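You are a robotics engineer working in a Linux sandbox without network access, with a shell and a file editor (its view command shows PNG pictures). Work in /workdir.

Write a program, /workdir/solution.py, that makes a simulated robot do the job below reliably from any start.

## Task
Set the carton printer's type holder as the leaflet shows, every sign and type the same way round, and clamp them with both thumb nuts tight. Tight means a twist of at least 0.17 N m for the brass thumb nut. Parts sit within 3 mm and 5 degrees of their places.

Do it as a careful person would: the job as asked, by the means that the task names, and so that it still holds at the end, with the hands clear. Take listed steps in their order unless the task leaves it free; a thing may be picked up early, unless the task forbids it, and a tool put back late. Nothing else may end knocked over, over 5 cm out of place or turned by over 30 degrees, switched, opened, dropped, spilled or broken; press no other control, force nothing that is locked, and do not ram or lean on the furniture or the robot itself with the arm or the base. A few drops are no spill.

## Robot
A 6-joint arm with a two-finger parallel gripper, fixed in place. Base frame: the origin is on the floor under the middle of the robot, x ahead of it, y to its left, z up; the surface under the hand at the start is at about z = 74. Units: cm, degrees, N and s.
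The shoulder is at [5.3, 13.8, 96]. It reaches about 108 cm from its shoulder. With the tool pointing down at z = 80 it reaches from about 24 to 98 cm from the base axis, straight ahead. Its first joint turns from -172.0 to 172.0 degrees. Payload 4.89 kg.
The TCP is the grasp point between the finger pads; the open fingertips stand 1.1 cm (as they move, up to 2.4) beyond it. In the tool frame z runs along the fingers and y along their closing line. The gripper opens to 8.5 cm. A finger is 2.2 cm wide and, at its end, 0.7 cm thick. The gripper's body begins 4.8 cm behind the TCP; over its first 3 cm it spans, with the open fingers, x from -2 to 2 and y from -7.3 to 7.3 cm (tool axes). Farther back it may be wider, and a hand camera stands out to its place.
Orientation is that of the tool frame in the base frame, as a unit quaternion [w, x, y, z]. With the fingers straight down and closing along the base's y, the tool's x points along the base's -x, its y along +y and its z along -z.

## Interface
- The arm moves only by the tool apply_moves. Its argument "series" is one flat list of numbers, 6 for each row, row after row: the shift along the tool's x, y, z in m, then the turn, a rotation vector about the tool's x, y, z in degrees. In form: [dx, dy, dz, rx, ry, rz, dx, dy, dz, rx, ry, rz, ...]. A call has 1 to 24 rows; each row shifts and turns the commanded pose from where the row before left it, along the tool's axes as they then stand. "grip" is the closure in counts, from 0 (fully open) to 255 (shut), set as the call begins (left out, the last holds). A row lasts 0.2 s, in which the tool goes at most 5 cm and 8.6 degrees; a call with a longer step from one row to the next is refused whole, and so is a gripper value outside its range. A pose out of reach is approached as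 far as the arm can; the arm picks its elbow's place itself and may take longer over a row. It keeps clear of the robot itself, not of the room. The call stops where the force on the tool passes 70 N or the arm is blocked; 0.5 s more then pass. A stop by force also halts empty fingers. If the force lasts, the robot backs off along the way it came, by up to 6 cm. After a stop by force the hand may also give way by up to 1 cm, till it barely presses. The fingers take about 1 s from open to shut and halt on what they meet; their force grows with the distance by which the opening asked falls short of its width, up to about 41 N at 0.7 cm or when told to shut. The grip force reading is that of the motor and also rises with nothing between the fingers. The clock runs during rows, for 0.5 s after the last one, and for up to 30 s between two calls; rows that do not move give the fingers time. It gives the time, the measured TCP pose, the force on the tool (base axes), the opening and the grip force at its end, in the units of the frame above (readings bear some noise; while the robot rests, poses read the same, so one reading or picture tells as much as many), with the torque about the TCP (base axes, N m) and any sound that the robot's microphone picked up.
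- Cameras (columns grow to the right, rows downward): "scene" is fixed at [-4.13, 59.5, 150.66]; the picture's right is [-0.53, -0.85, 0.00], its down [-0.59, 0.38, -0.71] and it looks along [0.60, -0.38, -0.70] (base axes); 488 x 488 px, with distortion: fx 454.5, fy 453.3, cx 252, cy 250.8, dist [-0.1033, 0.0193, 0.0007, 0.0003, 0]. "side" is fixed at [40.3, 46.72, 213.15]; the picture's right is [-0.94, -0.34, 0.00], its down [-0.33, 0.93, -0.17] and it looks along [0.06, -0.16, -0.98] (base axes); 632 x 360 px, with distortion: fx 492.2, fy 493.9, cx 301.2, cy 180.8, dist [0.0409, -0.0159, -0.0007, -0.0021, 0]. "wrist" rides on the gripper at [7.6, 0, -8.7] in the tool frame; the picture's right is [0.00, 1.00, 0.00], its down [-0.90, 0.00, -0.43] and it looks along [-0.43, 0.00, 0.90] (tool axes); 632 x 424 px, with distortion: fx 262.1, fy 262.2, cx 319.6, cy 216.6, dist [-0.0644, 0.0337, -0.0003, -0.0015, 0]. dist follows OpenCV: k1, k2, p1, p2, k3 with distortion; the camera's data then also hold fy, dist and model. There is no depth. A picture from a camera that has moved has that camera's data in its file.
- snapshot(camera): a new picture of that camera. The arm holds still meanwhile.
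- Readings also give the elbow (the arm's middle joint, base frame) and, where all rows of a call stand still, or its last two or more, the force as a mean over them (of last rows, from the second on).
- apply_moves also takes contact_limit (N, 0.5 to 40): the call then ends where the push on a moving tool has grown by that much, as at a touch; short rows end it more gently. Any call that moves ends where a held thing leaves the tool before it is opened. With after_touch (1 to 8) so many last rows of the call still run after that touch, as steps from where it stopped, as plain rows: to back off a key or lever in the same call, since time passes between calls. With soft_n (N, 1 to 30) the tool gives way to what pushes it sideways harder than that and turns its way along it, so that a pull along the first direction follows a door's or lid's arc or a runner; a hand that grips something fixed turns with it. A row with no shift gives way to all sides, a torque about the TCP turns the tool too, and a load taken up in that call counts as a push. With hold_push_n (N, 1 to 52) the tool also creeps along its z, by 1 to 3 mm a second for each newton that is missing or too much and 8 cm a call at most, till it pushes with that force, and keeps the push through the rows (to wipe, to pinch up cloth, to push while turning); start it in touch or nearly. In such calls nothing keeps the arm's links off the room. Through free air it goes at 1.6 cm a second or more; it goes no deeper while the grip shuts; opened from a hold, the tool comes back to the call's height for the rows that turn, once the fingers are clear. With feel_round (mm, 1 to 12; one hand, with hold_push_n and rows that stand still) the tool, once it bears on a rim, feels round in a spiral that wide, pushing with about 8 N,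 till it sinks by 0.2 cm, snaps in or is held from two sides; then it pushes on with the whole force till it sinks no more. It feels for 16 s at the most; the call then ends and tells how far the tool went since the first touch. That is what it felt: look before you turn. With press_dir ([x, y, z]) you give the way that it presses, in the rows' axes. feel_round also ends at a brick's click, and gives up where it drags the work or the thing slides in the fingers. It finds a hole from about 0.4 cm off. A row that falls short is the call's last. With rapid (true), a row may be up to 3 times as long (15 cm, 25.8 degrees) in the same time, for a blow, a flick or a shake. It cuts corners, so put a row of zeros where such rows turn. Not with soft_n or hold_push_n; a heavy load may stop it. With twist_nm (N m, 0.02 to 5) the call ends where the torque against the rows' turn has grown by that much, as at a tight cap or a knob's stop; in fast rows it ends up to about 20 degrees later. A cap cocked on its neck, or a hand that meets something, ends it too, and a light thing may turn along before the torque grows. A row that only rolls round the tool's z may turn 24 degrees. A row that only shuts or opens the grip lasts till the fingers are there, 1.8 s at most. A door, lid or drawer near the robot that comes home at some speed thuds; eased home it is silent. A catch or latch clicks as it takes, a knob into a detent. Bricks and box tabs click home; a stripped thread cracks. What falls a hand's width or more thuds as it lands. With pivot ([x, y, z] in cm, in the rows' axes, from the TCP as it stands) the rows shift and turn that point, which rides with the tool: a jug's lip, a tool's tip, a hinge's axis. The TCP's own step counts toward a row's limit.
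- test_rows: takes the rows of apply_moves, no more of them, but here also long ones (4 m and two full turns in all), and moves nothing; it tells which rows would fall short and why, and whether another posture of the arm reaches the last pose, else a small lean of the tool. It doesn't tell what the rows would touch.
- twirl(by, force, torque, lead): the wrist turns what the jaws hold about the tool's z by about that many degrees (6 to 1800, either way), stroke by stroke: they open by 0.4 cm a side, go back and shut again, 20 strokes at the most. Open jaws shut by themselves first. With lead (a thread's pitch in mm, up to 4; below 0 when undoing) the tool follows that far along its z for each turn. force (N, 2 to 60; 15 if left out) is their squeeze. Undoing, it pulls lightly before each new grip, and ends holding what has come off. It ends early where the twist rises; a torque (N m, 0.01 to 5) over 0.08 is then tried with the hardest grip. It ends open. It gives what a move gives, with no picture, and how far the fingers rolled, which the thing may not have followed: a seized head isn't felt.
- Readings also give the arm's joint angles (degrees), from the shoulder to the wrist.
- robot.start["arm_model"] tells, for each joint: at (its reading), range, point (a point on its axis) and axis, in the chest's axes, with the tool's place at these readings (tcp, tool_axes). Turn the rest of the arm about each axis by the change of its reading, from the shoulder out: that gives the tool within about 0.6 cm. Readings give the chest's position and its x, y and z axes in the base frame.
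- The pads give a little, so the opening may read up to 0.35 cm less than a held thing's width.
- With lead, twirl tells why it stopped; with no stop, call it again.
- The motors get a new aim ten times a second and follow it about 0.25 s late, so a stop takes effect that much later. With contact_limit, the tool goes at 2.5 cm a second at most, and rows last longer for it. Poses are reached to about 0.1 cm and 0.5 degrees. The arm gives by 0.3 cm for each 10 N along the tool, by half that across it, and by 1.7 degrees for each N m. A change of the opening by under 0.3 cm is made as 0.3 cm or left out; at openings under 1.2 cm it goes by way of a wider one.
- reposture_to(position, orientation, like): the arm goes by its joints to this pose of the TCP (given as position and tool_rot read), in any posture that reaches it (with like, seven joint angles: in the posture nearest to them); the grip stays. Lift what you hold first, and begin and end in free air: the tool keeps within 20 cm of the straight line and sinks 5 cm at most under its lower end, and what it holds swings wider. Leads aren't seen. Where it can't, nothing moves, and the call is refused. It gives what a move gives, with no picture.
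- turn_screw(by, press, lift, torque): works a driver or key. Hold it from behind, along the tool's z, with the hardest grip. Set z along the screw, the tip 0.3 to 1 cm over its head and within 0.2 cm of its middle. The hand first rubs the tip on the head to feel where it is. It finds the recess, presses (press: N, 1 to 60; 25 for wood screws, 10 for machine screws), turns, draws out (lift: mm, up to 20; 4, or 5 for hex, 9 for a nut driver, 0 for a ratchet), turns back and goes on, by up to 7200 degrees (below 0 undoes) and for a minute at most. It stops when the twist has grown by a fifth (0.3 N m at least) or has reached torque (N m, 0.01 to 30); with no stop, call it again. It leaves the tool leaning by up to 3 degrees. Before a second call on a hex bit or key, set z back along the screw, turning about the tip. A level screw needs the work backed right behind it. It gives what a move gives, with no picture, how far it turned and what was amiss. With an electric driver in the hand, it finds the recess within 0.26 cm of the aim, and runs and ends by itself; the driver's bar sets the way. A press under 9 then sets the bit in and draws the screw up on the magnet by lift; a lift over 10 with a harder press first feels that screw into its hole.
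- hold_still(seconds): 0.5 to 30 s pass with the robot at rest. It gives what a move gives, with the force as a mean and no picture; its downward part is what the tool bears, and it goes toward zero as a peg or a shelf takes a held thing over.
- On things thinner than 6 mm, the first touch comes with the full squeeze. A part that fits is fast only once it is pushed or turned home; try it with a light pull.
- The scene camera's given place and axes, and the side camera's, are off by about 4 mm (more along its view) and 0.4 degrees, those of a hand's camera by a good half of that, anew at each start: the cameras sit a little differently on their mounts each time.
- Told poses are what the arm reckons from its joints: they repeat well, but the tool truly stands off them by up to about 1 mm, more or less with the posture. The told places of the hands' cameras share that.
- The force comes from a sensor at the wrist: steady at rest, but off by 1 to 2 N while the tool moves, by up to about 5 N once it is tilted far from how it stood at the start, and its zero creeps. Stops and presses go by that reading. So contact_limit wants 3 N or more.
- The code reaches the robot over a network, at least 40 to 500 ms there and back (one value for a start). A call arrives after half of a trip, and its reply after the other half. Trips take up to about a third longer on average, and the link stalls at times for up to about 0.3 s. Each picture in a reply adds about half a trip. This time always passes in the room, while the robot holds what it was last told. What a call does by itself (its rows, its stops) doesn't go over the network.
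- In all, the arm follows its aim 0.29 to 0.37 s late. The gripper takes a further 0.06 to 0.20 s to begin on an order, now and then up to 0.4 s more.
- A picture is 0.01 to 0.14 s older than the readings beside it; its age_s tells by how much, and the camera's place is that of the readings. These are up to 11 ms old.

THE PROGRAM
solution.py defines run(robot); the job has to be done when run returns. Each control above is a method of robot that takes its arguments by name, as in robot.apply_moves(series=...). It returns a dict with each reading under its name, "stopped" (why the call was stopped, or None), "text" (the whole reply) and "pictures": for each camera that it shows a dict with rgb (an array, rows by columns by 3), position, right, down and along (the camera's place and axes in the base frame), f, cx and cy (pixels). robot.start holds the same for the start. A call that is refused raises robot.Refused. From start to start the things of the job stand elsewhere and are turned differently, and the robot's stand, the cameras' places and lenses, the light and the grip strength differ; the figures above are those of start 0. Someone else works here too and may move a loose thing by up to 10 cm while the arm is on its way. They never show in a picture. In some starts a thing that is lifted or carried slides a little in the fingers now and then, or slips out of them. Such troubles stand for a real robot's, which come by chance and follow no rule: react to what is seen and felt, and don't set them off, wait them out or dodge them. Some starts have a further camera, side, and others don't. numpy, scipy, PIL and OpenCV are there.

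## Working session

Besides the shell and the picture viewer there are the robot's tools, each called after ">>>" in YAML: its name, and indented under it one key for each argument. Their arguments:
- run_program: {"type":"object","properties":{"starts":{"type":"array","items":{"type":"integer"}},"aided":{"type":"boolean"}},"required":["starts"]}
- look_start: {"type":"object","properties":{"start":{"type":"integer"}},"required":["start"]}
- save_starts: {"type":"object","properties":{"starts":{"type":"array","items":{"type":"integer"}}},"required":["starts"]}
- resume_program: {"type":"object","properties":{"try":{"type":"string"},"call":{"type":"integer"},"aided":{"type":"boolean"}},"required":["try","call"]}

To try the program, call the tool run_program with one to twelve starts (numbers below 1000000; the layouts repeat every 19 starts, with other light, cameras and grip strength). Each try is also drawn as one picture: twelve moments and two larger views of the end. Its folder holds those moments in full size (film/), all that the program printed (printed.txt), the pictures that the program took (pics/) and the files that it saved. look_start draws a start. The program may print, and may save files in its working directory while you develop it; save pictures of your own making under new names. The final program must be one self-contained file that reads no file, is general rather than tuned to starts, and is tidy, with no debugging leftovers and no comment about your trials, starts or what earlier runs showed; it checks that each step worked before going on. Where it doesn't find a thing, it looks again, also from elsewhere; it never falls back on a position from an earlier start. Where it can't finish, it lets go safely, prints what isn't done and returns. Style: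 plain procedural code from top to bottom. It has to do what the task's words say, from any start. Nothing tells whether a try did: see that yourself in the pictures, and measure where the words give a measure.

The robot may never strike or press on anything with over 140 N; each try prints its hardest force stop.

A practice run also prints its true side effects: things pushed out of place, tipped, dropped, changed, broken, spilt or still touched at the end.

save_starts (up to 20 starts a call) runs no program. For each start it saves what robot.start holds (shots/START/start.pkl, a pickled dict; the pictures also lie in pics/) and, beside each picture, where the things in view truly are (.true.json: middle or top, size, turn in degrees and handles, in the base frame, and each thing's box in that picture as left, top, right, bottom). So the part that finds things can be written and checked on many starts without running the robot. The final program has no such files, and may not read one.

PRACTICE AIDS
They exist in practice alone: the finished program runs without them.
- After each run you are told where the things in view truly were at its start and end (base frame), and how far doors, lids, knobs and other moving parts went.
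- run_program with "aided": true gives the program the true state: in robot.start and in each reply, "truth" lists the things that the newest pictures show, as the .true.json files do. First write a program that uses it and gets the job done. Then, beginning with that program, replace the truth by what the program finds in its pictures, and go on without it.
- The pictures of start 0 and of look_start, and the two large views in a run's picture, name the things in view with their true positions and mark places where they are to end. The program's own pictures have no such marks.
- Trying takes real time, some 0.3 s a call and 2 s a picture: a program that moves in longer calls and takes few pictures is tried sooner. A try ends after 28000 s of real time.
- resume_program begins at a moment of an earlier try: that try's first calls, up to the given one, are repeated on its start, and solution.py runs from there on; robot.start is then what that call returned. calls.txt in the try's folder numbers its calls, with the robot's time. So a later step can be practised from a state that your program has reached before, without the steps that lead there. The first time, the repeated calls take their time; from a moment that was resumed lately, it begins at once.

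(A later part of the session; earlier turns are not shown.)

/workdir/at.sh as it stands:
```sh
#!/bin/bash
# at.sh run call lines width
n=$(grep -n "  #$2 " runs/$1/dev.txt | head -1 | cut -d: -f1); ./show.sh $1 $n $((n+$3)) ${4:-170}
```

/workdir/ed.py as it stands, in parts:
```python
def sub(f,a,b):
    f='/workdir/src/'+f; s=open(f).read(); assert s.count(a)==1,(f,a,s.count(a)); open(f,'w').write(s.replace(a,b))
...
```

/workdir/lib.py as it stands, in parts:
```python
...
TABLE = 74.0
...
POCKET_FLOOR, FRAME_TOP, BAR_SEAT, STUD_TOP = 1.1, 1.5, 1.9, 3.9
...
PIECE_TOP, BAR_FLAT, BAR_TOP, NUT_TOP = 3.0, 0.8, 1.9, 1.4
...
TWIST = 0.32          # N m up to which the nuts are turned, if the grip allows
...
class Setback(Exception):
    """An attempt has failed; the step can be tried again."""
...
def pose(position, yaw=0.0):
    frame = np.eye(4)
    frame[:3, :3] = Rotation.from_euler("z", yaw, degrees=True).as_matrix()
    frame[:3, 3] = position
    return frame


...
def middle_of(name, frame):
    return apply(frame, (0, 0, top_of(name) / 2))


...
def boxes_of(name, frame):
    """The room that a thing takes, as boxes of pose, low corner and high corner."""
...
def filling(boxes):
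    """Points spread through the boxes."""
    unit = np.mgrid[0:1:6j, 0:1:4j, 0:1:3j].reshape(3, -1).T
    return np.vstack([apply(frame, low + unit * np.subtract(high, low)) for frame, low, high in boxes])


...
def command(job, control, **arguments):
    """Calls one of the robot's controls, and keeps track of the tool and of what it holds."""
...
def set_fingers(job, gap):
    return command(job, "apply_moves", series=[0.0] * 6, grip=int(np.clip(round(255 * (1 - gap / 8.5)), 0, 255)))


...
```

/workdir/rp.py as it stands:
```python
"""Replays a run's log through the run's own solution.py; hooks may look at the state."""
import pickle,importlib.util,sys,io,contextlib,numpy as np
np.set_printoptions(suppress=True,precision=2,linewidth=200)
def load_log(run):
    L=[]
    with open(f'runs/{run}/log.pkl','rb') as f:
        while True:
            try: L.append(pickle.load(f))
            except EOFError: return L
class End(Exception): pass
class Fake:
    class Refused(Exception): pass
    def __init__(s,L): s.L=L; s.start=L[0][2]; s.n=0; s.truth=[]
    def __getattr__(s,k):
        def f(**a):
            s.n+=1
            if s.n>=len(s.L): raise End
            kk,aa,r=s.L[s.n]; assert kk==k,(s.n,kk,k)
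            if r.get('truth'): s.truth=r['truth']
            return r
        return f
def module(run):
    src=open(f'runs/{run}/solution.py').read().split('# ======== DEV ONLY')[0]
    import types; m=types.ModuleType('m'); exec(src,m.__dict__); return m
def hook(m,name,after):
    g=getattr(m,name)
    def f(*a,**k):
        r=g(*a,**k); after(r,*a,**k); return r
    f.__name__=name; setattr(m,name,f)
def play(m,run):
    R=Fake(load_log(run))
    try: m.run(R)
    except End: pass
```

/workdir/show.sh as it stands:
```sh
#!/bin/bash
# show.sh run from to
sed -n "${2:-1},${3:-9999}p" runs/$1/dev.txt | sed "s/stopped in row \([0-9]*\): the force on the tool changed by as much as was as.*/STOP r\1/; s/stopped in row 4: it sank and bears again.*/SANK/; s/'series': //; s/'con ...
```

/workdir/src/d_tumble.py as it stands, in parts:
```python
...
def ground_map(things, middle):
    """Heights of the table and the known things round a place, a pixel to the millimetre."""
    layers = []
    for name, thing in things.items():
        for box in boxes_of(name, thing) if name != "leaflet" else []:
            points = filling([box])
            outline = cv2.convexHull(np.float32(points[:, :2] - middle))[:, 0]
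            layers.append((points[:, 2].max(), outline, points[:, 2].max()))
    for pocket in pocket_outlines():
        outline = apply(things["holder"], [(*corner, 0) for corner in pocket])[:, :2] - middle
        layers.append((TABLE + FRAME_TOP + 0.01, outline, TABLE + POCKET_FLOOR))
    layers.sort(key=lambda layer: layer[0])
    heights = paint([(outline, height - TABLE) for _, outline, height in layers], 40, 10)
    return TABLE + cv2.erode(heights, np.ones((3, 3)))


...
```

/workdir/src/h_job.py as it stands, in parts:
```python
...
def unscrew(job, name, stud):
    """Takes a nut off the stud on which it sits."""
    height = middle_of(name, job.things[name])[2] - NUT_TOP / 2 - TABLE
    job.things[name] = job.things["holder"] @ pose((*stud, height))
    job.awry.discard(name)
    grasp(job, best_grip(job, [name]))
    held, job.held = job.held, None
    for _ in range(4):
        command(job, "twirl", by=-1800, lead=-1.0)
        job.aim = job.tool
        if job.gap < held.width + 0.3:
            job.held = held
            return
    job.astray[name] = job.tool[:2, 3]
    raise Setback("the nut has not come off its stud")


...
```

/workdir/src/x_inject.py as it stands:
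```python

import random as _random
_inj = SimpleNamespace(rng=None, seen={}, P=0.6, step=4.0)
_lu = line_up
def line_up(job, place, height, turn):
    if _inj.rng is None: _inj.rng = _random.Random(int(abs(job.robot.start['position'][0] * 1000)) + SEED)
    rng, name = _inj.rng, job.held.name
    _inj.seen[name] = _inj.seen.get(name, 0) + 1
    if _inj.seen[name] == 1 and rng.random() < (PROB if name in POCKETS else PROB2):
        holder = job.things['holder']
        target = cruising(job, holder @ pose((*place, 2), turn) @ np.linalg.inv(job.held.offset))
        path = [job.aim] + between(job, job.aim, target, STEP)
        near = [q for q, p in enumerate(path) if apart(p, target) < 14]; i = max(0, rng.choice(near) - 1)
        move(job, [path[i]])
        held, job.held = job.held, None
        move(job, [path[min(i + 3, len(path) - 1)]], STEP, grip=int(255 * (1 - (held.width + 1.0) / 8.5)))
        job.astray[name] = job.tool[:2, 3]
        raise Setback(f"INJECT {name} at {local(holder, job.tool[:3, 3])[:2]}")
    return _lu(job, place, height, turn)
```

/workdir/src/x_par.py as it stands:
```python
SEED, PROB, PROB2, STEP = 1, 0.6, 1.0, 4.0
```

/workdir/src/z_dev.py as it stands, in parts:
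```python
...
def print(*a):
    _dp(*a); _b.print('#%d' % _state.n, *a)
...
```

>>> run_program:
  starts: [44,45,46]
  aided: true

```text
start 44: the program ran to its end; ended at 2440 s after 716 calls; force stops 0; side effects: none; picture: runs/023_start44/film.png
truly, at the start (base frame, cm): type holder middle [57.6, 36.4, 76.0], turned -45.0 degrees; arrows block middle [36.7, 44.0, 75.5], turned 52.0 degrees; glass block middle [45.4, 51.0, 75.5], turned 29.0 degrees; umbrella block middle [36.7, 64.6, 75.5], turned -176.0 degrees; letter ar type middle [80.8, 13.1, 75.5], turned 120.0 degrees; figure four type middle [76.8, 3.8, 75.5], turned 83.0 degrees; figure seven type middle [71.4, 21.6, 75.5], turned 8.0 degrees; letter ef type middle [19.8, 54.4, 75.5], turned -167.0 degrees; figure two type middle [55.5, 16.5, 75.5], turned -63.0 degrees; clamp bar middle [32.1, 36.9, 74.9], turned -43.0 degrees; brass thumb nut middle [33.2, 54.8, 74.7], turned -155.0 degrees; brass thumb nut middle [48.1, 27.7, 74.7], turned -145.0 degrees; letter tee type middle [59.4, 9.9, 75.5], turned -45.0 degrees
truly, at the end (base frame, cm): type holder middle [57.6, 36.4, 76.0], turned -45.0 degrees; arrows block middle [63.7, 34.8, 76.6], turned -45.0 degrees; glass block middle [59.8, 38.7, 76.6], turned -44.0 degrees; umbrella block middle [56.0, 42.5, 76.6], turned -45.0 degrees; letter ar type middle [59.5, 29.3, 76.6], turned -45.0 degrees; figure four type middle [57.2, 31.5, 76.6], turned -45.0 degrees; figure seven type middle [55.0, 33.8, 76.6], turned -45.0 degrees; letter ef type middle [52.7, 36.0, 76.6], turned -45.0 degrees; figure two type middle [50.5, 38.3, 76.6], turned -45.0 degrees; clamp bar middle [57.3, 36.0, 76.9], turned -45.0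 degrees; brass thumb nut middle [65.5, 27.9, 77.4], turned 157.0 degrees; brass thumb nut middle [49.1, 44.3, 77.4], turned -93.0 degrees; leaflet middle [66.1, 54.9, 87.3], turned -48.0 degrees; letter tee type middle [59.4, 9.9, 75.5], turned -45.0 degrees
#72 umbrella slipped out of the fingers
#126 INJECT holder belief shifted [57.55 36.32 74.  ] y-45.0 l0.0 [59.46 30.23 74.  ] y-54.2 l0.0
#136 the holder is not where it was
#164 DEV slid F 3.49 -> 4.16 [([52.7, 36.0, 80.2], -45.0, 1)]
#200 INJECT lost R [44.81 45.61] [65.33  8.74]
#210 DEV R None true [([44.8, 45.6, 75.5], 126.0, 0)] 
#267 INJECT lost bar [32.18 36.88] [65.33  8.74]
#286 DEV bar None true [([32.1, 36.9, 74.9], -43.0, 0)] 
#323 INJECT lost one nut [48.09 27.6 ] [65.33  8.74]
#361 INJECT nut left on stud
#372 DEV one nut [49.11 44.26 78.59] y-9 tilt 0 true [([49.1, 44.3, 78.0], -178.0, 0)] awry
#445 one nut withstands 0.24 N m
#461 INJECT nut half way down
#472 DEV other nut [65.51 27.82 78.6 ] y-179 tilt 0 true [([65.5, 27.9, 77.7], -60.0, 0)] awry
#477 the fingers did not close on other nut as they should
#488 DEV other nut [65.48 27.86 78.58] y-92 tilt 0 true [([65.5, 27.9, 77.7], -58.0, 0)] awry
#493 the fingers did not close on other nut as they should
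#504 DEV other nut [65.46 27.82 78.6 ] y96 tilt 0 true [([65.5, 27.9, 77.7], -59.0, 0)] awry
#509 the fingers did not close on other nut as they should
#520 DEV other nut [65.44 27.84 78.58] y179 tilt 0 true [([65.5, 27.9, 77.7], -59.0, 0)] awry
#525 the fingers did not close on other nut as they should
#536 DEV other nut [65.44 27.82 78.58] y178 tilt 0 true [([65.5, 27.9, 77.7], -59.0, 0)] awry
#541 the fingers did not close on other nut as they should
#552 DEV other nut [65.42 27.78 78.58] y177 tilt 0 true [([65.5, 27.9, 77.7], -61.0, 0)] awry
#557 the fingers did not close on other nut as they should
#568 DEV other nut [65.51 27.81 78.58] y1 tilt 0 true [([65.5, 27.9, 77.7], -60.0, 0)] awry
#573 the fingers did not close on other nut as they should
#584 DEV other nut [65.48 27.88 78.58] y2 tilt 0 true [([65.5, 27.9, 77.7], -60.0, 0)] awry
#589 the fingers did not close on other nut as they should
#600 DEV other nut [65.47 27.81 78.6 ] y0 tilt 0 true [([65.5, 27.9, 77.7], -60.0, 0)] awry
#605 the fingers did not close on other nut as they should
#616 DEV other nut [65.49 27.81 78.38] y179 tilt 0 true [([65.5, 27.9, 77.7], -62.0, 0)] awry
#624 other nut slipped out of the fingers
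#643 DEV other nut [65.49 27.79 78.6 ] y-30 tilt 0 true [([65.5, 27.9, 78.0], -23.0, 0)] awry
#714 other nut withstands 0.26 N m
#716 The holder is set and clamped.
#716 real time 4069

start 45: the program ran to its end; ended at 2121 s after 667 calls; force stops 0; side effects: none; picture: runs/023_start45/film.png
truly, at the start (base frame, cm): type holder middle [63.8, 40.3, 76.0], turned -46.0 degrees; arrows block middle [40.2, 63.0, 75.5], turned 66.0 degrees; glass block middle [44.2, 51.1, 75.5], turned 158.0 degrees; umbrella block middle [56.7, 66.4, 75.5], turned 61.0 degrees; letter ar type middle [81.0, 24.0, 75.5], turned -63.0 degrees; figure four type middle [83.4, 8.7, 75.5], turned -7.0 degrees; figure seven type middle [79.5, 31.6, 75.5], turned -32.0 degrees; letter ef type middle [45.6, 42.8, 75.5], turned 123.0 degrees; figure two type middle [97.7, 17.5, 75.5], turned -138.0 degrees; clamp bar middle [59.1, 30.7, 74.9], turned -46.0 degrees; brass thumb nut middle [59.2, 16.8, 74.7], turned 23.0 degrees; brass thumb nut middle [53.4, 24.7, 74.7], turned -172.0 degrees; letter tee type middle [70.0, 13.4, 75.5], turned -45.0 degrees
truly, at the end (base frame, cm): type holder middle [63.8, 40.3, 76.0], turned -46.0 degrees; arrows block middle [69.9, 38.8, 76.6], turned -46.0 degrees; glass block middle [66.1, 42.5, 76.6], turned -45.0 degrees; umbrella block middle [62.3, 46.4, 76.6], turned -45.0 degrees; letter ar type middle [65.7, 33.3, 76.6], turned -46.0 degrees; figure four type middle [63.4, 35.5, 76.6], turned -45.0 degrees; figure seven type middle [61.3, 37.8, 76.6], turned -45.0 degrees; letter ef type middle [59.0, 40.0, 76.6], turned -46.0 degrees; figure two type middle [56.8, 42.4, 76.6], turned -46.0 degrees; clamp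 bar middle [63.6, 40.0, 76.9], turned -45.0 degrees; brass thumb nut middle [71.6, 31.7, 77.7], turned 106.0 degrees; brass thumb nut middle [55.4, 48.3, 77.4], turned 25.0 degrees; letter tee type middle [70.0, 13.4, 75.5], turned -45.0 degrees; leaflet middle [86.8, 57.9, 87.3], turned -56.0 degrees
84 tilt 0 true [([55.4, 48.3, 78.0], 85.0, 0)] awry
#406 one nut withstands 0.34 N m
#425 INJECT nut half way down
#436 DEV other nut [71.52 31.73 78.6 ] y-177 tilt 0 true [([71.6, 31.7, 77.7], 109.0, 0)] awry
#441 the fingers did not close on other nut as they should
#452 DEV other nut [71.54 31.7  78.6 ] y-179 tilt 0 true [([71.6, 31.7, 77.7], 110.0, 0)] awry
#457 the fingers did not close on other nut as they should
#468 DEV other nut [71.59 31.69 78.6 ] y-179 tilt 0 true [([71.6, 31.7, 77.7], 111.0, 0)] awry
#473 the fingers did not close on other nut as they should
#484 DEV other nut [71.5  31.79 78.6 ] y-90 tilt 0 true [([71.6, 31.7, 77.7], 111.0, 0)] awry
#489 the fingers did not close on other nut as they should
#500 DEV other nut [71.64 31.69 78.6 ] y179 tilt 0 true [([71.6, 31.7, 77.7], 112.0, 0)] awry
#505 the fingers did not close on other nut as they should
#516 DEV other nut [71.51 31.75 78.6 ] y-0 tilt 0 true [([71.6, 31.7, 77.7], 111.0, 0)] awry
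#521 the fingers did not close on other nut as they should
#532 DEV other nut [71.63 31.75 78.45] y88 tilt 0 true [([71.6, 31.7, 77.7], 110.0, 0)] awry
#537 the fingers did not close on other nut as they should
#548 DEV other nut [71.58 31.71 78.6 ] y91 tilt 0 true [([71.6, 31.7, 77.7], 110.0, 0)] awry
#553 the fingers did not close on other nut as they should
#564 DEV other nut [71.6  31.74 78.6 ] y175 tilt 0 true [([71.6, 31.7, 77.7], 111.0, 0)] awry
#569 the fingers did not close on other nut as they should
#580 DEV other nut [71.59 31.77 78.6 ] y89 tilt 0 true [([71.6, 31.7, 77.7], 110.0, 0)] awry
#585 the fingers did not close on other nut as they should
#596 DEV other nut [71.55 31.78 78.6 ] y-87 tilt 0 true [([71.6, 31.7, 77.7], 109.0, 0)] awry
#601 the fingers did not close on other nut as they should
#612 DEV other nut [71.5  31.76 78.6 ] y-1 tilt 0 true [([71.6, 31.7, 77.7], 106.0, 0)] awry
#617 the fingers did not close on other nut as they should
#628 DEV other nut [71.57 31.65 78.6 ] y7 tilt 0 true [([71.6, 31.7, 77.7], 106.0, 0)] awry
#633 the fingers did not close on other nut as they should
#644 DEV other nut [71.52 31.72 78.6 ] y82 tilt 0 true [([71.6, 31.7, 77.7], 104.0, 0)] awry
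#649 the fingers did not close on other nut as they should
#660 DEV other nut [71.65 31.71 78.6 ] y-5 tilt 0 true [([71.6, 31.7, 77.7], 106.0, 0)] awry
#665 the fingers did not close on other nut as they should
#665 Stopping: 16 attempts in a row got no further
#667 Not done: other nut
#667 real time 3650

start 46: the program ran to its end; ended at 2161 s after 686 calls; force stops 0; side effects: none; picture: runs/023_start46/film.png
truly, at the start (base frame, cm): type holder middle [65.9, 36.4, 76.0], turned -44.0 degrees; arrows block middle [44.2, 54.3, 75.5], turned 167.0 degrees; glass block middle [55.8, 52.1, 75.5], turned -48.0 degrees; umbrella block middle [38.1, 31.6, 75.5], turned 26.0 degrees; letter ar type middle [76.1, 16.2, 75.5], turned -80.0 degrees; figure four type middle [92.2, 31.5, 75.5], turned -40.0 degrees; figure seven type middle [80.0, 24.5, 75.5], turned 14.0 degrees; letter ef type middle [50.5, 20.1, 75.5], turned -105.0 degrees; figure two type middle [43.5, 25.0, 75.5], turned 153.0 degrees; clamp bar middle [52.3, 31.6, 74.9], turned -52.0 degrees; brass thumb nut middle [29.9, 40.1, 74.7], turned -114.0 degrees; brass thumb nut middle [68.3, 16.9, 74.7], turned -22.0 degrees; letter tee type middle [66.5, 9.9, 75.5], turned -45.0 degrees; leaflet middle [75.9, 57.9, 87.3], turned -50.0 degrees
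truly, at the end (base frame, cm): type holder middle [65.8, 36.5, 76.0], turned -44.0 degrees; arrows block middle [72.0, 35.0, 76.6], turned -44.0 degrees; glass block middle [68.1, 38.7, 76.6], turned -44.0 degrees; umbrella block middle [64.2, 42.5, 76.6], turned -44.0 degrees; letter ar type middle [67.9, 29.5, 76.6], turned -45.0 degrees; figure four type middle [65.6, 31.7, 76.6], turned -44.0 degrees; figure seven type middle [63.3, 33.9, 76.6], turned -44.0 degrees; letter ef type middle [61.0, 36.2, 76.6], turned -45.0 degrees; figure two type middle [58.8, 38.3, 76.6], turned -44.0 degrees; clamp bar middle [65.6, 36.1, 76.9], turned -44.0 degrees; brass thumb nut middle [57.3, 44.3, 77.4], turned 81.0 degrees; brass thumb nut middle [73.9, 28.1, 77.7], turned 64.0 degrees; letter tee type middle [66.5, 9.9, 75.5], turned -45.0 degrees; leaflet middle [75.9, 57.9, 87.3], turned -50.0 degrees
er nut slipped out of the fingers
#376 DEV other nut [57.28 44.23 78.6 ] y78 tilt 0 true [([57.3, 44.3, 78.0], 96.0, 0)] awry
#428 other nut withstands 0.40 N m
#444 INJECT nut half way down
#455 DEV one nut [73.76 28.05 78.56] y-179 tilt 0 true [([73.9, 28.1, 77.7], 52.0, 0)] awry
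#460 the fingers did not close on one nut as they should
#471 DEV one nut [73.82 28.1  78.57] y88 tilt 0 true [([73.9, 28.1, 77.7], 54.0, 0)] awry
#476 the fingers did not close on one nut as they should
#487 DEV one nut [73.83 28.02 78.58] y-180 tilt 0 true [([73.9, 28.1, 77.7], 54.0, 0)] awry
#492 the fingers did not close on one nut as they should
#503 DEV one nut [73.78 28.01 78.57] y2 tilt 0 true [([73.9, 28.1, 77.7], 55.0, 0)] awry
#508 the fingers did not close on one nut as they should
#519 DEV one nut [73.9  28.14 78.58] y96 tilt 0 true [([73.9, 28.1, 77.7], 54.0, 0)] awry
#524 the fingers did not close on one nut as they should
#535 DEV one nut [73.8  28.08 78.57] y179 tilt 0 true [([73.9, 28.1, 77.7], 56.0, 0)] awry
#540 the fingers did not close on one nut as they should
#551 DEV one nut [73.82 28.08 78.57] y-178 tilt 0 true [([73.9, 28.1, 77.7], 55.0, 0)] awry
#556 the fingers did not close on one nut as they should
#567 DEV one nut [73.86 28.05 78.58] y-95 tilt 0 true [([73.9, 28.1, 77.7], 56.0, 0)] awry
#572 the fingers did not close on one nut as they should
#583 DEV one nut [73.82 27.98 78.57] y95 tilt 0 true [([73.9, 28.1, 77.7], 57.0, 0)] awry
#588 the fingers did not close on one nut as they should
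#599 DEV one nut [73.79 28.06 78.57] y86 tilt 0 true [([73.9, 28.1, 77.7], 58.0, 0)] awry
#604 the fingers did not close on one nut as they should
#615 DEV one nut [73.86 28.05 78.58] y177 tilt 0 true [([73.9, 28.1, 77.7], 58.0, 0)] awry
#620 the fingers did not close on one nut as they should
#631 DEV one nut [73.79 28.02 78.58] y87 tilt 0 true [([73.9, 28.1, 77.7], 58.0, 0)] awry
#636 the fingers did not close on one nut as they should
#647 DEV one nut [73.85 28.11 78.6 ] y96 tilt 0 true [([73.9, 28.1, 77.7], 59.0, 0)] awry
#652 the fingers did not close on one nut as they should
#663 DEV one nut [73.75 28.08 78.56] y-5 tilt 0 true [([73.9, 28.1, 77.7], 60.0, 0)] awry
#668 the fingers did not close on one nut as they should
#679 DEV one nut [73.72 28.06 78.55] y-178 tilt 0 true [([73.9, 28.1, 77.7], 62.0, 0)] awry
#684 the fingers did not close on one nut as they should
#684 Stopping: 16 attempts in a row got no further
#686 Not done: one nut
#686 real time 3727
```

```bash
cd /workdir; ./at.sh 023_start44 372 22 200; echo ......; ./at.sh 023_start44 616 18 200; echo ......; ./at.sh 023_start44 643 20 200; echo; cat runs/023_start45/printed.txt | head -20; cat runs/023_start46/printed.txt | head -20
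```

```text
   #372 snap
 take_stock 
 take_stock 
 take_stock 
 take_stock 
 upside_down False
 locate one nut q0.70 [49.11 44.26 78.59] y-9 tilt 0
DEV one nut [49.11 44.26 78.59] y-9 tilt 0 true [([49.1, 44.3, 78.0], -178.0, 0)] awry
 relocate one nut [49.11 44.26 78.59] y-9 tilt 0 true [([33.2, 54.8, 74.7], -155.0, 0), ([49.1, 44.3, 78.0], -178.0, 0)]
 best_grip one nut direct 0 tilt 0 roll 0 lean 0 w 2.5 open 4.7 drawback 0.00 room 0.80 tool [49.11 44.26 80.65] y71.1 l0.0 part [49.11 44.26 77.89] y-8.9 l0.0 true [([33.2, 54.8, 74.7], -155.0, 0), (
 best_grip one nut direct 1 tilt 0 roll 0 lean 0 w 2.5 open 4.1 drawback -0.48 room 0.96 tool [49.08 44.24 80.65] y75.0 l0.0 part [49.08 44.24 77.89] y-45.0 l0.0 true [([33.2, 54.8, 74.7], -155.0, 0),
   #373 859s {1, 'grip': 133} -> [49.69 47.1  87.58] h78.0 gap 4.08 F[0.0, 0.2, -0.5]  
   #374 860s {3} -> [49.08 44.2  82.94] h75.0 gap 4.08 F[-0.1, 0.2, 0.0]  
   #375 862s {6, cl: 6} -> [49.11 44.26 80.69] h75.0 gap 4.08 F[0.2, 1.0, 0.0]  
   #376 864s {1, 'grip': 255} -> [49.1  44.26 80.7 ] h75.0 gap 2.45 F[-0.2, 1.1, -0.2]  
   #377 935s twirl {'by': -1800, 'lead': -1.0} -> [49.08 44.19 81.28] h128.3 gap 2.41 F[-0.3, 0.3, -0.5] it has come off its thread and is still held -595.0
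   #378 946s {24} -> [43.21 50.56 82.14] h-60.7 gap 2.41 F[0.3, 0.2, -0.9]  
   #379 947s {3} -> [42.65 51.11 82.13] h-44.9 gap 2.41 F[0.0, 0.6, -0.6]  
   #380 952s {24, cl: 5} -> [42.68 51.14 77.48] h-44.9 gap 2.41 F[0.3, -0.1, 0.3] STOP r18
   #381 953s {1, 'grip': 122} -> [42.68 51.14 77.48] h-44.9 gap 4.45 F[0.2, -0.3, -0.3]  
   #382 955s {4} -> [42.66 51.11 81.75] h-44.9 gap 4.45 F[0.0, 0.7, -0.5]  
   #383 956s {3} -> [42.67 51.13 86.02] h-45.0 gap 4.45 F[-0.1, 0.8, -0.6]  
   #384 958s {1, 'grip': 0} -> [42.67 51.13 86.02] h-45.0 gap 8.47 F[0.0, 0.6, -0.8]  
......
   #616 snap
 take_stock 
 take_stock 
 take_stock other nut [67.24 26.75 74.  ] y0.0 l0.0
 take_stock 
 upside_down False
 locate other nut q0.57 [65.49 27.81 78.38] y179 tilt 0
DEV other nut [65.49 27.81 78.38] y179 tilt 0 true [([65.5, 27.9, 77.7], -62.0, 0)] awry
 relocate other nut [65.49 27.81 78.38] y179 tilt 0 true [([65.5, 27.9, 77.7], -62.0, 0), ([49.1, 44.3, 77.4], -94.0, 0)]
 best_grip other nut direct 0 tilt 0 roll 0 lean 0 w 2.5 open 4.7 drawback 0.00 room 1.62 tool [65.49 27.81 80.44] y139.0 l0.0 part [65.49 27.81 77.68] y179.0 l0.0 true [([65.5, 27.9, 77.7], -62.0, 0)
 best_grip other nut direct 1 tilt 0 roll 0 lean 0 w 2.5 open 4.1 drawback -0.48 room 1.33 tool [65.48 27.83 80.44] y155.0 l0.0 part [65.48 27.83 77.68] y-45.0 l0.0 true [([65.5, 27.9, 77.7], -62.0, 0
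   #617 1866s {1, 'grip': 133} -> [67.09 30.33 87.58] h57.8 gap 4.05 F[0.0, 0.4, 0.2]  
   #618 1870s {15} -> [65.52 27.83 82.68] h154.8 gap 4.05 F[0.3, 0.6, 0.1]  
   #619 1872s {6, cl: 6} -> [65.45 27.85 80.52] h154.8 gap 4.05 F[0.3, 0.6, 0.1]  
   #620 1873s {1, 'grip': 255} -> [65.45 27.85 80.54] h154.8 gap 2.48 F[0.3, 0.7, 0.2]  
   #621 1939s twirl {'by': -1800, 'lead': -1.0} -> [65.54 27.85 80.8 ] h-15.6 gap 3.77 F[-0.2, 0.3, 0.0]  -910.0
   #622 2016s twirl {'by': -1800, 'lead': -1.0} -> [65.51 27.84 80.84] h-117.1 gap 3.67 F[0.0, 0.1, 0.2]  -440.0
   #623 2018s twirl {'by': -1800, 'lead': -1.0} -> [65.53 27.87 81.17] h-117.1 gap 0.00 F[0.2, 0.2, -0.1] the grip shut on nothing 0.0
   #624 2025s {13} -> [70.33 19.35 82.21] h-44.9 gap 0.00 F[0.1, 0.6, 0.2]  
......
   #643 snap
 take_stock 
 take_stock 
 take_stock 
 take_stock 
 upside_down False
 locate other nut q0.61 [65.49 27.79 78.6 ] y-30 tilt 0
DEV other nut [65.49 27.79 78.6 ] y-30 tilt 0 true [([65.5, 27.9, 78.0], -23.0, 0)] awry
 relocate other nut [65.49 27.79 78.6 ] y-30 tilt 0 true [([65.5, 27.9, 78.0], -23.0, 0), ([49.1, 44.3, 77.4], -93.0, 0)]
 best_grip other nut direct 0 tilt 0 roll 0 lean 0 w 2.5 open 4.7 drawback 0.00 room 0.69 tool [65.49 27.79 80.66] y-129.8 l0.0 part [65.49 27.79 77.9 ] y-29.8 l0.0 true [([65.5, 27.9, 78.0], -23.0, 0
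 best_grip other nut direct 1 tilt 0 roll 0 lean 0 w 2.5 open 4.1 drawback -0.48 room 0.89 tool [65.48 27.83 80.66] y-125.0 l0.0 part [65.48 27.83 77.9 ] y-45.0 l0.0 true [([65.5, 27.9, 78.0], -23.0, 
   #644 2107s {1, 'grip': 133} -> [67.98 26.21 87.56] h-32.0 gap 4.08 F[-0.2, -0.7, -0.2]  
   #645 2111s {14} -> [65.46 27.8  82.86] h-125.0 gap 4.08 F[0.4, 0.0, 0.0]  
   #646 2113s {6, cl: 6} -> [65.4  27.82 80.62] h-125.0 gap 4.08 F[0.5, -0.1, -0.1]  
   #647 2114s {1, 'grip': 255} -> [65.44 27.78 80.65] h-125.0 gap 2.45 F[2.5, -1.5, 0.3]  
   #648 2153s twirl {'by': -1800, 'lead': -1.0} -> [65.48 27.82 81.18] h-14.8 gap 2.41 F[0.9, -0.6, -0.4] it has come off its thread and is still held -292.0
   #649 2160s {8} -> [70.26 19.36 82.16] h-44.8 gap 2.41 F[0.0, 0.2, -0.6]  
   #650 2164s {24, cl: 5} -> [70.23 19.34 77.42] h-44.8 gap 2.41 F[0.7, -0.6, -0.2] STOP r18
   #651 2166s {1, 'grip': 122} -> [70.23 19.34 77.42] h-44.8 gap 4.45 F[0.5, -0.2, 0.1]  
   #652 2167s {4} -> [70.25 19.34 81.73] h-44.8 gap 4.45 F[0.7, -0.1, -0.4]  
   #653 2169s {3} -> [70.23 19.33 85.96] h-44.8 gap 4.45 F[0.3, -0.4, 0.0]  

#110 INJECT holder belief shifted [63.79 40.32 74.  ] y-45.7 l0.0 [63.55 34.63 74.  ] y-36.6 l0.0
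#121 the holder is not where it was
#184 INJECT lost 4 [83.35  8.7 ] [36.32 48.4 ]
#195 DEV 4 None true [([83.4, 8.7, 75.5], -7.0, 0)] 
#235 2 lay awkwardly and is taken afresh from a free place
#296 INJECT lost one nut [53.39 24.71] [36.32 48.4 ]
#306 DEV one nut None true [([53.4, 24.7, 74.7], -172.0, 0)] 
#338 INJECT nut left on stud
#349 DEV one nut [55.39 48.32 78.6 ] y84 tilt 0 true [([55.4, 48.3, 78.0], 85.0, 0)] awry
#406 one nut withstands 0.34 N m
#425 INJECT nut half way down
#436 DEV other nut [71.52 31.73 78.6 ] y-177 tilt 0 true [([71.6, 31.7, 77.7], 109.0, 0)] awry
#441 the fingers did not close on other nut as they should
#452 DEV other nut [71.54 31.7  78.6 ] y-179 tilt 0 true [([71.6, 31.7, 77.7], 110.0, 0)] awry
#457 the fingers did not close on other nut as they should
#468 DEV other nut [71.59 31.69 78.6 ] y-179 tilt 0 true [([71.6, 31.7, 77.7], 111.0, 0)] awry
#473 the fingers did not close on other nut as they should
#484 DEV other nut [71.5  31.79 78.6 ] y-90 tilt 0 true [([71.6, 31.7, 77.7], 111.0, 0)] awry
#489 the fingers did not close on other nut as they should
#500 DEV other nut [71.64 31.69 78.6 ] y179 tilt 0 true [([71.6, 31.7, 77.7], 112.0, 0)] awry
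#105 INJECT holder belief shifted [65.89 36.38 74.  ] y-43.9 l0.0 [63.3  32.03 74.  ] y-40.4 l0.0
#116 DEV slid 2 3.41 -> 3.65 [([56.2, 33.4, 80.5], -40.0, 1)]
#116 the holder is not where it was
#181 INJECT lost 7 [80.02 24.35] [38.16 43.62]
#191 DEV 7 None true [([80.0, 24.5, 75.5], 14.0, 0)] 
#233 4 lay awkwardly and is taken afresh from a free place
#296 INJECT lost other nut [29.82 40.07] [74.22  8.98]
#306 DEV other nut None true [([68.3, 16.9, 74.7], -22.0, 0)] 
#339 INJECT nut left on stud
#350 DEV other nut [57.14 44.09 78.59] y-89 tilt 0 true [([57.2, 44.1, 78.0], 122.0, 0)] awry
#357 other nut slipped out of the fingers
#376 DEV other nut [57.28 44.23 78.6 ] y78 tilt 0 true [([57.3, 44.3, 78.0], 96.0, 0)] awry
#428 other nut withstands 0.40 N m
#444 INJECT nut half way down
#455 DEV one nut [73.76 28.05 78.56] y-179 tilt 0 true [([73.9, 28.1, 77.7], 52.0, 0)] awry
#460 the fingers did not close on one nut as they should
#471 DEV one nut [73.82 28.1  78.57] y88 tilt 0 true [([73.9, 28.1, 77.7], 54.0, 0)] awry
#476 the fingers did not close on one nut as they should
#487 DEV one nut [73.83 28.02 78.58] y-180 tilt 0 true [([73.9, 28.1, 77.7], 54.0, 0)] awry
#492 the fingers did not close on one nut as they should
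```

```bash
cd /workdir; python - <<'E'
import rp
for run in ('023_start44','023_start45','023_start46'):
    L=rp.load_log(run)
    for n,(k,a,r) in enumerate(L):
        if k=='twirl' and a['by']<0:
            print(run,n,'z0 %.2f z %.2f'%(L[n-1][2]['position'][2],r['position'][2]),'gap',r['finger_gap'],'|',r['stopped'],'|',r.get('fingers rolled'),[ (t['centre'][2]) for t in r.get('truth',[]) if 'nut' in t['name']])
            last=r['text']
    del L
print(last)
E
```

```text
023_start44 377 z0 80.70 z 81.28 gap 2.41 | it has come off its thread and is still held | -595.0 [74.7, 78.5]
023_start44 621 z0 80.54 z 80.80 gap 3.77 | None | -910.0 [78.0, 77.4]
023_start44 622 z0 80.80 z 80.84 gap 3.67 | None | -440.0 [78.0, 77.4]
023_start44 623 z0 80.84 z 81.17 gap 0.0 | the grip shut on nothing | 0.0 [78.0, 77.4]
023_start44 648 z0 80.65 z 81.18 gap 2.41 | it has come off its thread and is still held | -292.0 [78.5, 77.4]
023_start45 354 z0 80.70 z 81.33 gap 2.44 | it has come off its thread and is still held | -472.0 [74.7, 78.5]
023_start46 355 z0 80.64 z 80.84 gap 3.64 | None | -821.0 [78.0, 74.7]
023_start46 356 z0 80.84 z 81.10 gap 0.0 | the grip shut on nothing | 0.0 [78.0, 74.7]
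023_start46 381 z0 80.76 z 81.23 gap 2.48 | it has come off its thread and is still held | -200.0 [78.5, 74.7]
clock: 961.1
position: [57.25, 44.29, 81.23]
tool_rot: [0.0, 1.0, -0.031, -0.001]
wrist_force: [0.0, 1.4, 0.1]
ft_torque: [-0.2, 0.0, -0.01]
finger_gap: 2.48
finger_force: 39.9
joint angles: [29.4, 37.3, 0.0, 91.2, 128.3, 90.0, -147.0]
elbow: [28.08, 13.2, 129.8]
chest position: [0.01, -0.01, 96.02]
chest axes: [[1.0, 0.0, 0.0], [0.0, 1.0, 0.0], [0.0, 0.0, 1.0]]
fingers rolled: -200.0
strokes: 2
stopped: it has come off its thread and is still held
```

```bash
cd /workdir; python - <<'E'
from ed import *
sub('d_tumble.py','''    """Heights of the table and the known things round a place, a pixel to the millimetre."""
    layers = []
    for name, thing in things.items():
        for box in boxes_of(name, thing) if name != "leaflet" else []:
            points = filling([box])
            outline = cv2.convexHull(np.float32(points[:, :2] - middle))[:, 0]
            layers.append((points[:, 2].max(), outline, points[:, 2].max()))
''','''    """Heights of the table and the known things round a place, a pixel to the millimetre.
    The studs are left out, as the bar and the nuts can slide down them."""
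    layers = []
    for name, thing in things.items():
        for points in [filling([box]) for box in boxes_of(name, thing) if name != "leaflet"]:
            outline = cv2.convexHull(np.float32(points[:, :2] - middle))[:, 0]
            if cv2.contourArea(outline) > 1:
                layers.append((points[:, 2].max(), outline, points[:, 2].max()))
''')
sub('h_job.py','''    height = middle_of(name, job.things[name])[2] - NUT_TOP / 2 - TABLE
    job.things[name] = job.things["holder"] @ pose((*stud, height))
''','''    job.things[name] = job.things["holder"] @ pose((*stud, BAR_SEAT + BAR_FLAT + 0.3))
''')
sub('h_job.py','if job.gap < held.width + 0.3:','if abs(job.gap - held.width) < 0.3:')
E
cat > src/x_special.py <<'E'

_sp = SimpleNamespace(nuts=0, bar=0)
_sd = screw_down
def screw_down(job):
    _sp.nuts += 1
    if _sp.nuts == 2:
        command(job, "twirl", by=1500, lead=1.0, torque=TWIST); job.aim = job.tool; raise Setback("INJECT nut half way down")
    return _sd(job)
_ll = lower_load
def lower_load(job, height, step, limit):
    if job.held.name == 'bar' and not _sp.bar:
        _sp.bar = 1; held, job.held = job.held, None
        set_fingers(job, 1.6); job.astray['bar'] = job.tool[:2, 3]; raise Setback("INJECT bar dropped over the studs")
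    return _ll(job, height, step, limit)
E
echo "SEED, PROB, PROB2, STEP = 1, 0.0, 1.0, 4.0" > src/x_par.py
./build.sh src/x_par.py src/x_inject.py src/x_special.py
```

```text
(no output)
```

>>> run_program:
  starts: [15,17,47,48]
  aided: true

```text
start 15: the program ran to its end; ended at 2013 s after 572 calls; force stops 0; side effects: none; picture: runs/024_start15/film.png
truly, at the start (base frame, cm): type holder middle [67.8, 36.4, 76.0], turned -43.0 degrees; arrows block middle [39.6, 42.0, 75.5], turned -66.0 degrees; glass block middle [56.7, 55.6, 75.5], turned -131.0 degrees; umbrella block middle [51.8, 75.4, 75.5], turned -10.0 degrees; letter ar type middle [92.3, 30.3, 75.5], turned -32.0 degrees; figure four type middle [59.9, 15.2, 75.5], turned 158.0 degrees; figure seven type middle [65.6, 19.7, 75.5], turned -1.0 degrees; letter ef type middle [42.7, 52.8, 75.5], turned 135.0 degrees; figure two type middle [85.6, 2.5, 75.5], turned -122.0 degrees; clamp bar middle [48.2, 27.2, 74.9], turned 107.0 degrees; brass thumb nut middle [45.4, 45.6, 74.7], turned -55.0 degrees; brass thumb nut middle [33.9, 34.7, 74.7], turned -13.0 degrees
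truly, at the end (base frame, cm): type holder middle [67.8, 36.4, 76.0], turned -44.0 degrees; arrows block middle [73.9, 35.1, 76.6], turned -43.0 degrees; glass block middle [70.0, 38.8, 76.6], turned -43.0 degrees; umbrella block middle [66.1, 42.4, 76.6], turned -44.0 degrees; letter ar type middle [70.0, 29.4, 76.6], turned -44.0 degrees; figure four type middle [67.6, 31.6, 76.6], turned -44.0 degrees; figure seven type middle [65.3, 33.8, 76.6], turned -44.0 degrees; letter ef type middle [63.0, 36.0, 76.6], turned -43.0 degrees; figure two type middle [60.8, 38.2, 76.6], turned -43.0 degrees; clamp bar middle [67.5, 36.2, 76.9], turned 137.0 degrees; brass thumb nut middle [59.2, 44.1, 77.4], turned 142.0 degrees; brass thumb nut middle [76.0, 28.2, 77.4], turned 157.0 degrees; leaflet middle [81.5, 57.9, 87.3], turned -55.0 degrees; letter tee type middle [66.5, 9.9, 75.5], turned -45.0 degrees
#186 R lay awkwardly and is taken afresh from a free place
#236 INJECT bar at [ 1.95 -0.37]
#264 INJECT bar dropped over the studs
#274 DEV bar [67.35 36.16 77.35] y136 tilt 0 true [([67.6, 36.2, 76.9], 136.0, 0)] awry
#279 the fingers did not close on bar as they should
#290 DEV bar [67.48 36.31 76.87] y-43 tilt 0 true [([67.6, 36.2, 76.9], 136.0, 0)] awry
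#295 the fingers did not close on bar as they should
#306 DEV bar [67.23 36.26 77.18] y136 tilt 2 true [([67.5, 36.1, 76.9], 137.0, 0)] awry
#358 INJECT one nut at [-11.63  -0.34]
#421 one nut withstands 0.30 N m
#431 INJECT other nut at [11.59 -0.35]
#450 DEV other nut [69.45 29.28 78.83] y59 tilt 0 true [([69.5, 29.3, 78.8], -19.0, 0)] awry
#487 INJECT nut half way down
#498 DEV other nut [75.96 28.19 77.41] y77 tilt 0 true [([76.0, 28.2, 77.7], -55.0, 0)] awry
#506 the nut has not come off its stud
#517 DEV other nut [75.96 28.18 77.64] y-168 tilt 0 true [([76.0, 28.1, 78.0], -62.0, 0)] awry
#570 other nut withstands 0.33 N m
#572 The holder is set and clamped.
#572 real time 3376

start 17: the program ran to its end; ended at 1762 s after 591 calls; force stops 0; side effects: none; picture: runs/024_start17/film.png
truly, at the start (base frame, cm): type holder middle [67.8, 22.3, 76.0], turned -55.0 degrees; arrows block middle [43.8, 58.3, 75.5], turned 88.0 degrees; glass block middle [46.6, 35.5, 75.5], turned 91.0 degrees; umbrella block middle [51.6, 52.2, 75.5], turned -143.0 degrees; letter ar type middle [66.3, -12.8, 75.5], turned -145.0 degrees; figure four type middle [93.8, 8.3, 75.5], turned -96.0 degrees; figure seven type middle [82.8, -13.5, 75.5], turned 178.0 degrees; letter ef type middle [39.0, 29.2, 75.5], turned 105.0 degrees; figure two type middle [79.5, -3.0, 75.5], turned 71.0 degrees; clamp bar middle [54.5, 9.3, 74.9], turned -48.0 degrees; brass thumb nut middle [43.2, 44.5, 74.7], turned -68.0 degrees; brass thumb nut middle [46.0, 9.1, 74.7], turned 116.0 degrees; letter tee type middle [66.5, -4.2, 75.5], turned -45.0 degrees
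truly, at the end (base frame, cm): type holder middle [67.8, 22.3, 76.0], turned -55.0 degrees; arrows block middle [73.6, 19.7, 76.6], turned -55.0 degrees; glass block middle [70.5, 24.1, 76.6], turned -54.0 degrees; umbrella block middle [67.3, 28.5, 76.6], turned -55.0 degrees; letter ar type middle [68.6, 14.9, 76.6], turned -54.0 degrees; figure four type middle [66.7, 17.6, 76.6], turned -54.0 degrees; figure seven type middle [64.8, 20.2, 76.6], turned -55.0 degrees; letter ef type middle [63.0, 22.8, 76.6], turned -56.0 degrees; figure two type middle [61.1, 25.4, 76.6], turned -55.0 degrees; clamp bar middle [67.4, 22.0, 76.9], turned -55.0 degrees; brass thumb nut middle [74.2, 12.6, 77.4], turned -98.0 degrees; brass thumb nut middle [60.8, 31.5, 77.4], turned -11.0 degrees; leaflet middle [81.4, 41.2, 87.3], turned -46.0 degrees; letter tee type middle [66.5, -4.2, 75.5], turned -45.0 degrees
#50 DEV slid glass 3.37 -> 3.68 [([70.4, 24.1, 80.4], -55.0, 0)]
#95 DEV slid 4 3.45 -> 3.99 [([66.8, 17.7, 80.2], -55.0, 2)]
#98 DEV slid 4 3.99 -> 4.31 [([66.7, 17.7, 77.0], -54.0, 2)]
#120 DEV slid F 3.41 -> 4.14 [([62.9, 22.7, 80.1], -54.0, 2)]
#213 INJECT bar at [-2.01 -0.4 ]
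#254 INJECT bar dropped over the studs
#264 DEV bar [67.54 22.01 76.91] y126 tilt 0 true [([67.4, 22.1, 76.9], -55.0, 0)] awry
#298 no steady sight of the next part
#307 bar slipped out of the fingers
#349 INJECT one nut at [-11.51  -0.39]
#370 DEV slid one nut 2.74 -> 2.99 [([43.2, 44.5, 74.7], -68.0, 0), ([60.7, 31.6, 79.8], 22.0, 1)]
#442 one nut withstands 0.26 N m
#452 INJECT other nut at [11.58 -0.38]
#471 DEV other nut [69.59 17.56 78.63] y-132 tilt 0 true [([69.5, 17.5, 78.6], -63.0, 4)] awry
#505 INJECT nut half way down
#516 DEV other nut [74.21 12.57 77.41] y-50 tilt 0 true [([74.2, 12.6, 77.7], -78.0, 0)] awry
#589 other nut withstands 0.25 N m
#591 The holder is set and clamped.
#591 real time 2844

start 47: the program ran to its end; ended at 1803 s after 592 calls; force stops 0; side effects: none; picture: runs/024_start47/film.png
truly, at the start (base frame, cm): type holder middle [60.4, 38.8, 76.0], turned -47.0 degrees; arrows block middle [24.8, 55.6, 75.5], turned -82.0 degrees; glass block middle [25.5, 37.8, 75.5], turned -153.0 degrees; umbrella block middle [45.5, 64.7, 75.5], turned 84.0 degrees; letter ar type middle [67.4, 20.2, 75.5], turned -65.0 degrees; figure four type middle [87.5, 19.0, 75.5], turned 11.0 degrees; figure seven type middle [78.2, 6.5, 75.5], turned 160.0 degrees; letter ef type middle [36.4, 27.7, 75.5], turned 158.0 degrees; figure two type middle [79.0, 27.1, 75.5], turned -45.0 degrees; clamp bar middle [41.6, 34.0, 74.9], turned -41.0 degrees; brass thumb nut middle [50.1, 57.6, 74.7], turned -7.0 degrees; brass thumb nut middle [41.7, 22.0, 74.7], turned -124.0 degrees; letter tee type middle [59.4, 9.9, 75.5], turned -45.0 degrees; leaflet middle [75.5, 55.4, 87.3], turned -42.0 degrees
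truly, at the end (base frame, cm): type holder middle [60.4, 38.8, 76.0], turned -47.0 degrees; arrows block middle [66.4, 37.1, 76.6], turned -47.0 degrees; glass block middle [62.7, 41.0, 76.6], turned -46.0 degrees; umbrella block middle [59.1, 44.9, 76.6], turned -47.0 degrees; letter ar type middle [62.1, 31.6, 76.6], turned -47.0 degrees; figure four type middle [59.9, 34.1, 76.6], turned -47.0 degrees; figure seven type middle [57.8, 36.4, 76.6], turned -47.0 degrees; letter ef type middle [55.6, 38.7, 76.6], turned -47.0 degrees; figure two type middle [53.4, 41.0, 76.6], turned -47.0 degrees; clamp bar middle [60.1, 38.5, 76.9], turned -47.0 degrees; brass thumb nut middle [68.6, 33.2, 75.8], turned 71.0 degrees; brass thumb nut middle [52.2, 47.0, 77.4], turned 162.0 degrees; leaflet middle [75.5, 55.4, 87.3], turned -42.0 degrees; letter tee type middle [59.4, 9.9, 75.5], turned -45.0 degrees
 [([60.1, 38.5, 76.9], -47.0, 0)] awry
#317 INJECT other nut at [ -7.16 -10.54]
#360 other nut withstands 0.35 N m
#370 INJECT one nut at [11.6  -0.54]
#380 DEV one nut [69.26 33.01 75.8 ] y154 tilt 0 true [([69.3, 33.0, 75.8], 54.0, 0)] awry
#383 the fingers met something on their way down to one nut
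#394 DEV one nut [69.22 32.98 75.8 ] y-134 tilt 0 true [([69.3, 33.0, 75.8], 54.0, 0)] awry
#397 the fingers met something on their way down to one nut
#408 DEV one nut [69.22 32.99 75.8 ] y-76 tilt 0 true [([69.3, 33.0, 75.8], 54.0, 0)] awry
#412 the fingers met something on their way down to one nut
#423 DEV one nut [69.25 32.94 75.8 ] y-118 tilt 0 true [([69.3, 33.0, 75.8], 54.0, 0)] awry
#426 the fingers met something on their way down to one nut
#437 DEV one nut [69.23 32.97 75.8 ] y-75 tilt 0 true [([69.3, 33.0, 75.8], 54.0, 0)] awry
#440 the fingers met something on their way down to one nut
#451 DEV one nut [69.23 32.96 75.8 ] y-169 tilt 0 true [([69.3, 33.0, 75.8], 54.0, 0)] awry
#454 the fingers met something on their way down to one nut
#465 DEV one nut [69.25 33.   75.8 ] y154 tilt 0 true [([69.3, 33.0, 75.8], 54.0, 0)] awry
#468 the fingers met something on their way down to one nut
#479 DEV one nut [69.23 32.98 75.8 ] y-72 tilt 0 true [([69.3, 33.0, 75.8], 54.0, 0)] awry
#482 the fingers met something on their way down to one nut
#493 DEV one nut [69.23 32.99 75.8 ] y-158 tilt 0 true [([69.3, 33.0, 75.8], 54.0, 0)] awry
#496 the fingers met something on their way down to one nut
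#507 DEV one nut [69.23 32.97 75.8 ] y-68 tilt 0 true [([69.3, 33.0, 75.8], 54.0, 0)] awry
#510 the fingers met something on their way down to one nut
#521 DEV one nut [69.23 32.97 75.8 ] y17 tilt 0 true [([69.3, 33.0, 75.8], 54.0, 0)] awry
#526 the fingers did not close on one nut as they should
#537 DEV one nut [68.5  33.27 75.8 ] y69 tilt 0 true [([68.6, 33.2, 75.8], 71.0, 0)] awry
#541 the fingers met something on their way down to one nut
#552 DEV one nut [68.51 33.23 75.8 ] y-27 tilt 0 true [([68.6, 33.2, 75.8], 71.0, 0)] awry
#557 the fingers did not close on one nut as they should
#568 DEV one nut [68.51 33.25 75.8 ] y110 tilt 0 true [([68.6, 33.2, 75.8], 71.0, 0)] awry
#574 the fingers did not close on one nut as they should
#585 DEV one nut [68.51 33.26 75.8 ] y13 tilt 0 true [([68.6, 33.2, 75.8], 71.0, 0)] awry
#590 the fingers did not close on one nut as they should
#590 Stopping: 16 attempts in a row got no further
#592 Not done: one nut
#592 real time 3376

start 48: the program ran to its end; ended at 1999 s after 593 calls; force stops 0; side effects: none; picture: runs/024_start48/film.png
truly, at the start (base frame, cm): type holder middle [53.5, 30.6, 76.0], turned -43.0 degrees; arrows block middle [45.0, 49.0, 75.5], turned 48.0 degrees; glass block middle [26.6, 44.7, 75.5], turned -172.0 degrees; umbrella block middle [28.9, 21.0, 75.5], turned -54.0 degrees; letter ar type middle [71.8, 5.7, 75.5], turned 149.0 degrees; figure four type middle [82.3, -3.6, 75.5], turned -159.0 degrees; figure seven type middle [62.8, 4.8, 75.5], turned 26.0 degrees; letter ef type middle [31.2, 35.9, 75.5], turned 112.0 degrees; figure two type middle [87.6, 16.8, 75.5], turned -121.0 degrees; clamp bar middle [46.7, 14.4, 74.9], turned 112.0 degrees; brass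 thumb nut middle [38.9, 6.2, 74.7], turned -83.0 degrees; brass thumb nut middle [65.1, 10.5, 74.7], turned -113.0 degrees; letter tee type middle [55.9, -0.7, 75.5], turned -45.0 degrees; leaflet middle [71.9, 44.4, 87.3], turned -41.0 degrees
truly, at the end (base frame, cm): type holder middle [53.5, 30.6, 76.0], turned -43.0 degrees; arrows block middle [59.7, 29.3, 76.6], turned -43.0 degrees; glass block middle [55.6, 32.9, 76.6], turned -43.0 degrees; umbrella block middle [51.6, 36.6, 76.6], turned -43.0 degrees; letter ar type middle [55.8, 23.6, 76.6], turned -43.0 degrees; figure four type middle [53.4, 25.7, 76.6], turned -43.0 degrees; figure seven type middle [51.0, 27.9, 76.6], turned -42.0 degrees; letter ef type middle [48.7, 30.0, 76.6], turned -43.0 degrees; figure two type middle [46.3, 32.2, 76.6], turned -43.0 degrees; clamp bar middle [53.2, 30.2, 76.9], turned 137.0 degrees; brass thumb nut middle [61.8, 22.4, 77.4], turned 53.0 degrees; brass thumb nut middle [44.7, 38.1, 77.4], turned -137.0 degrees; leaflet middle [71.9, 44.4, 87.3], turned -41.0 degrees; letter tee type middle [55.9, -0.7, 75.5], turned -45.0 degrees
#138 DEV slid 7 3.50 -> 3.75 [([51.0, 27.8, 80.6], -42.0, 0)]
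#209 INJECT bar at [ 1.87 -0.38]
#219 DEV bar [51.96 27.14 79.11] y133 tilt 0 true [([51.9, 27.2, 79.0], 133.0, 0)] awry
#251 DEV slid bar 3.38 -> 3.23 [([53.1, 30.4, 80.1], -42.0, 2)]
#255 INJECT bar dropped over the studs
#266 DEV bar [53.01 30.36 77.13] y137 tilt 0 true [([53.3, 30.2, 76.9], -43.0, 0)] awry
#321 INJECT one nut at [-7.91 -1.08]
#340 DEV one nut [52.65 27.13 78.84] y124 tilt 0 true [([52.7, 27.1, 78.6], -124.0, 15)] awry
#367 one nut slipped out of the fingers
#377 DEV one nut [43.05 14.91 74.7 ] y-33 tilt 180 true [([43.1, 14.9, 74.7], -130.0, 180)] awry
#382 one nut slipped out of the fingers
#426 one nut withstands 0.33 N m
#436 INJECT other nut at [11.77 -0.48]
#455 DEV other nut [57.01 19.06 75.8 ] y-37 tilt 0 true [([57.0, 19.1, 75.8], -98.0, 0)] awry
#481 other nut slipped out of the fingers
#507 INJECT nut half way down
#518 DEV other nut [61.76 22.48 77.4 ] y2 tilt 0 true [([61.8, 22.4, 77.7], 85.0, 0)] awry
#591 other nut withstands 0.31 N m
#593 The holder is set and clamped.
#593 real time 3156
```

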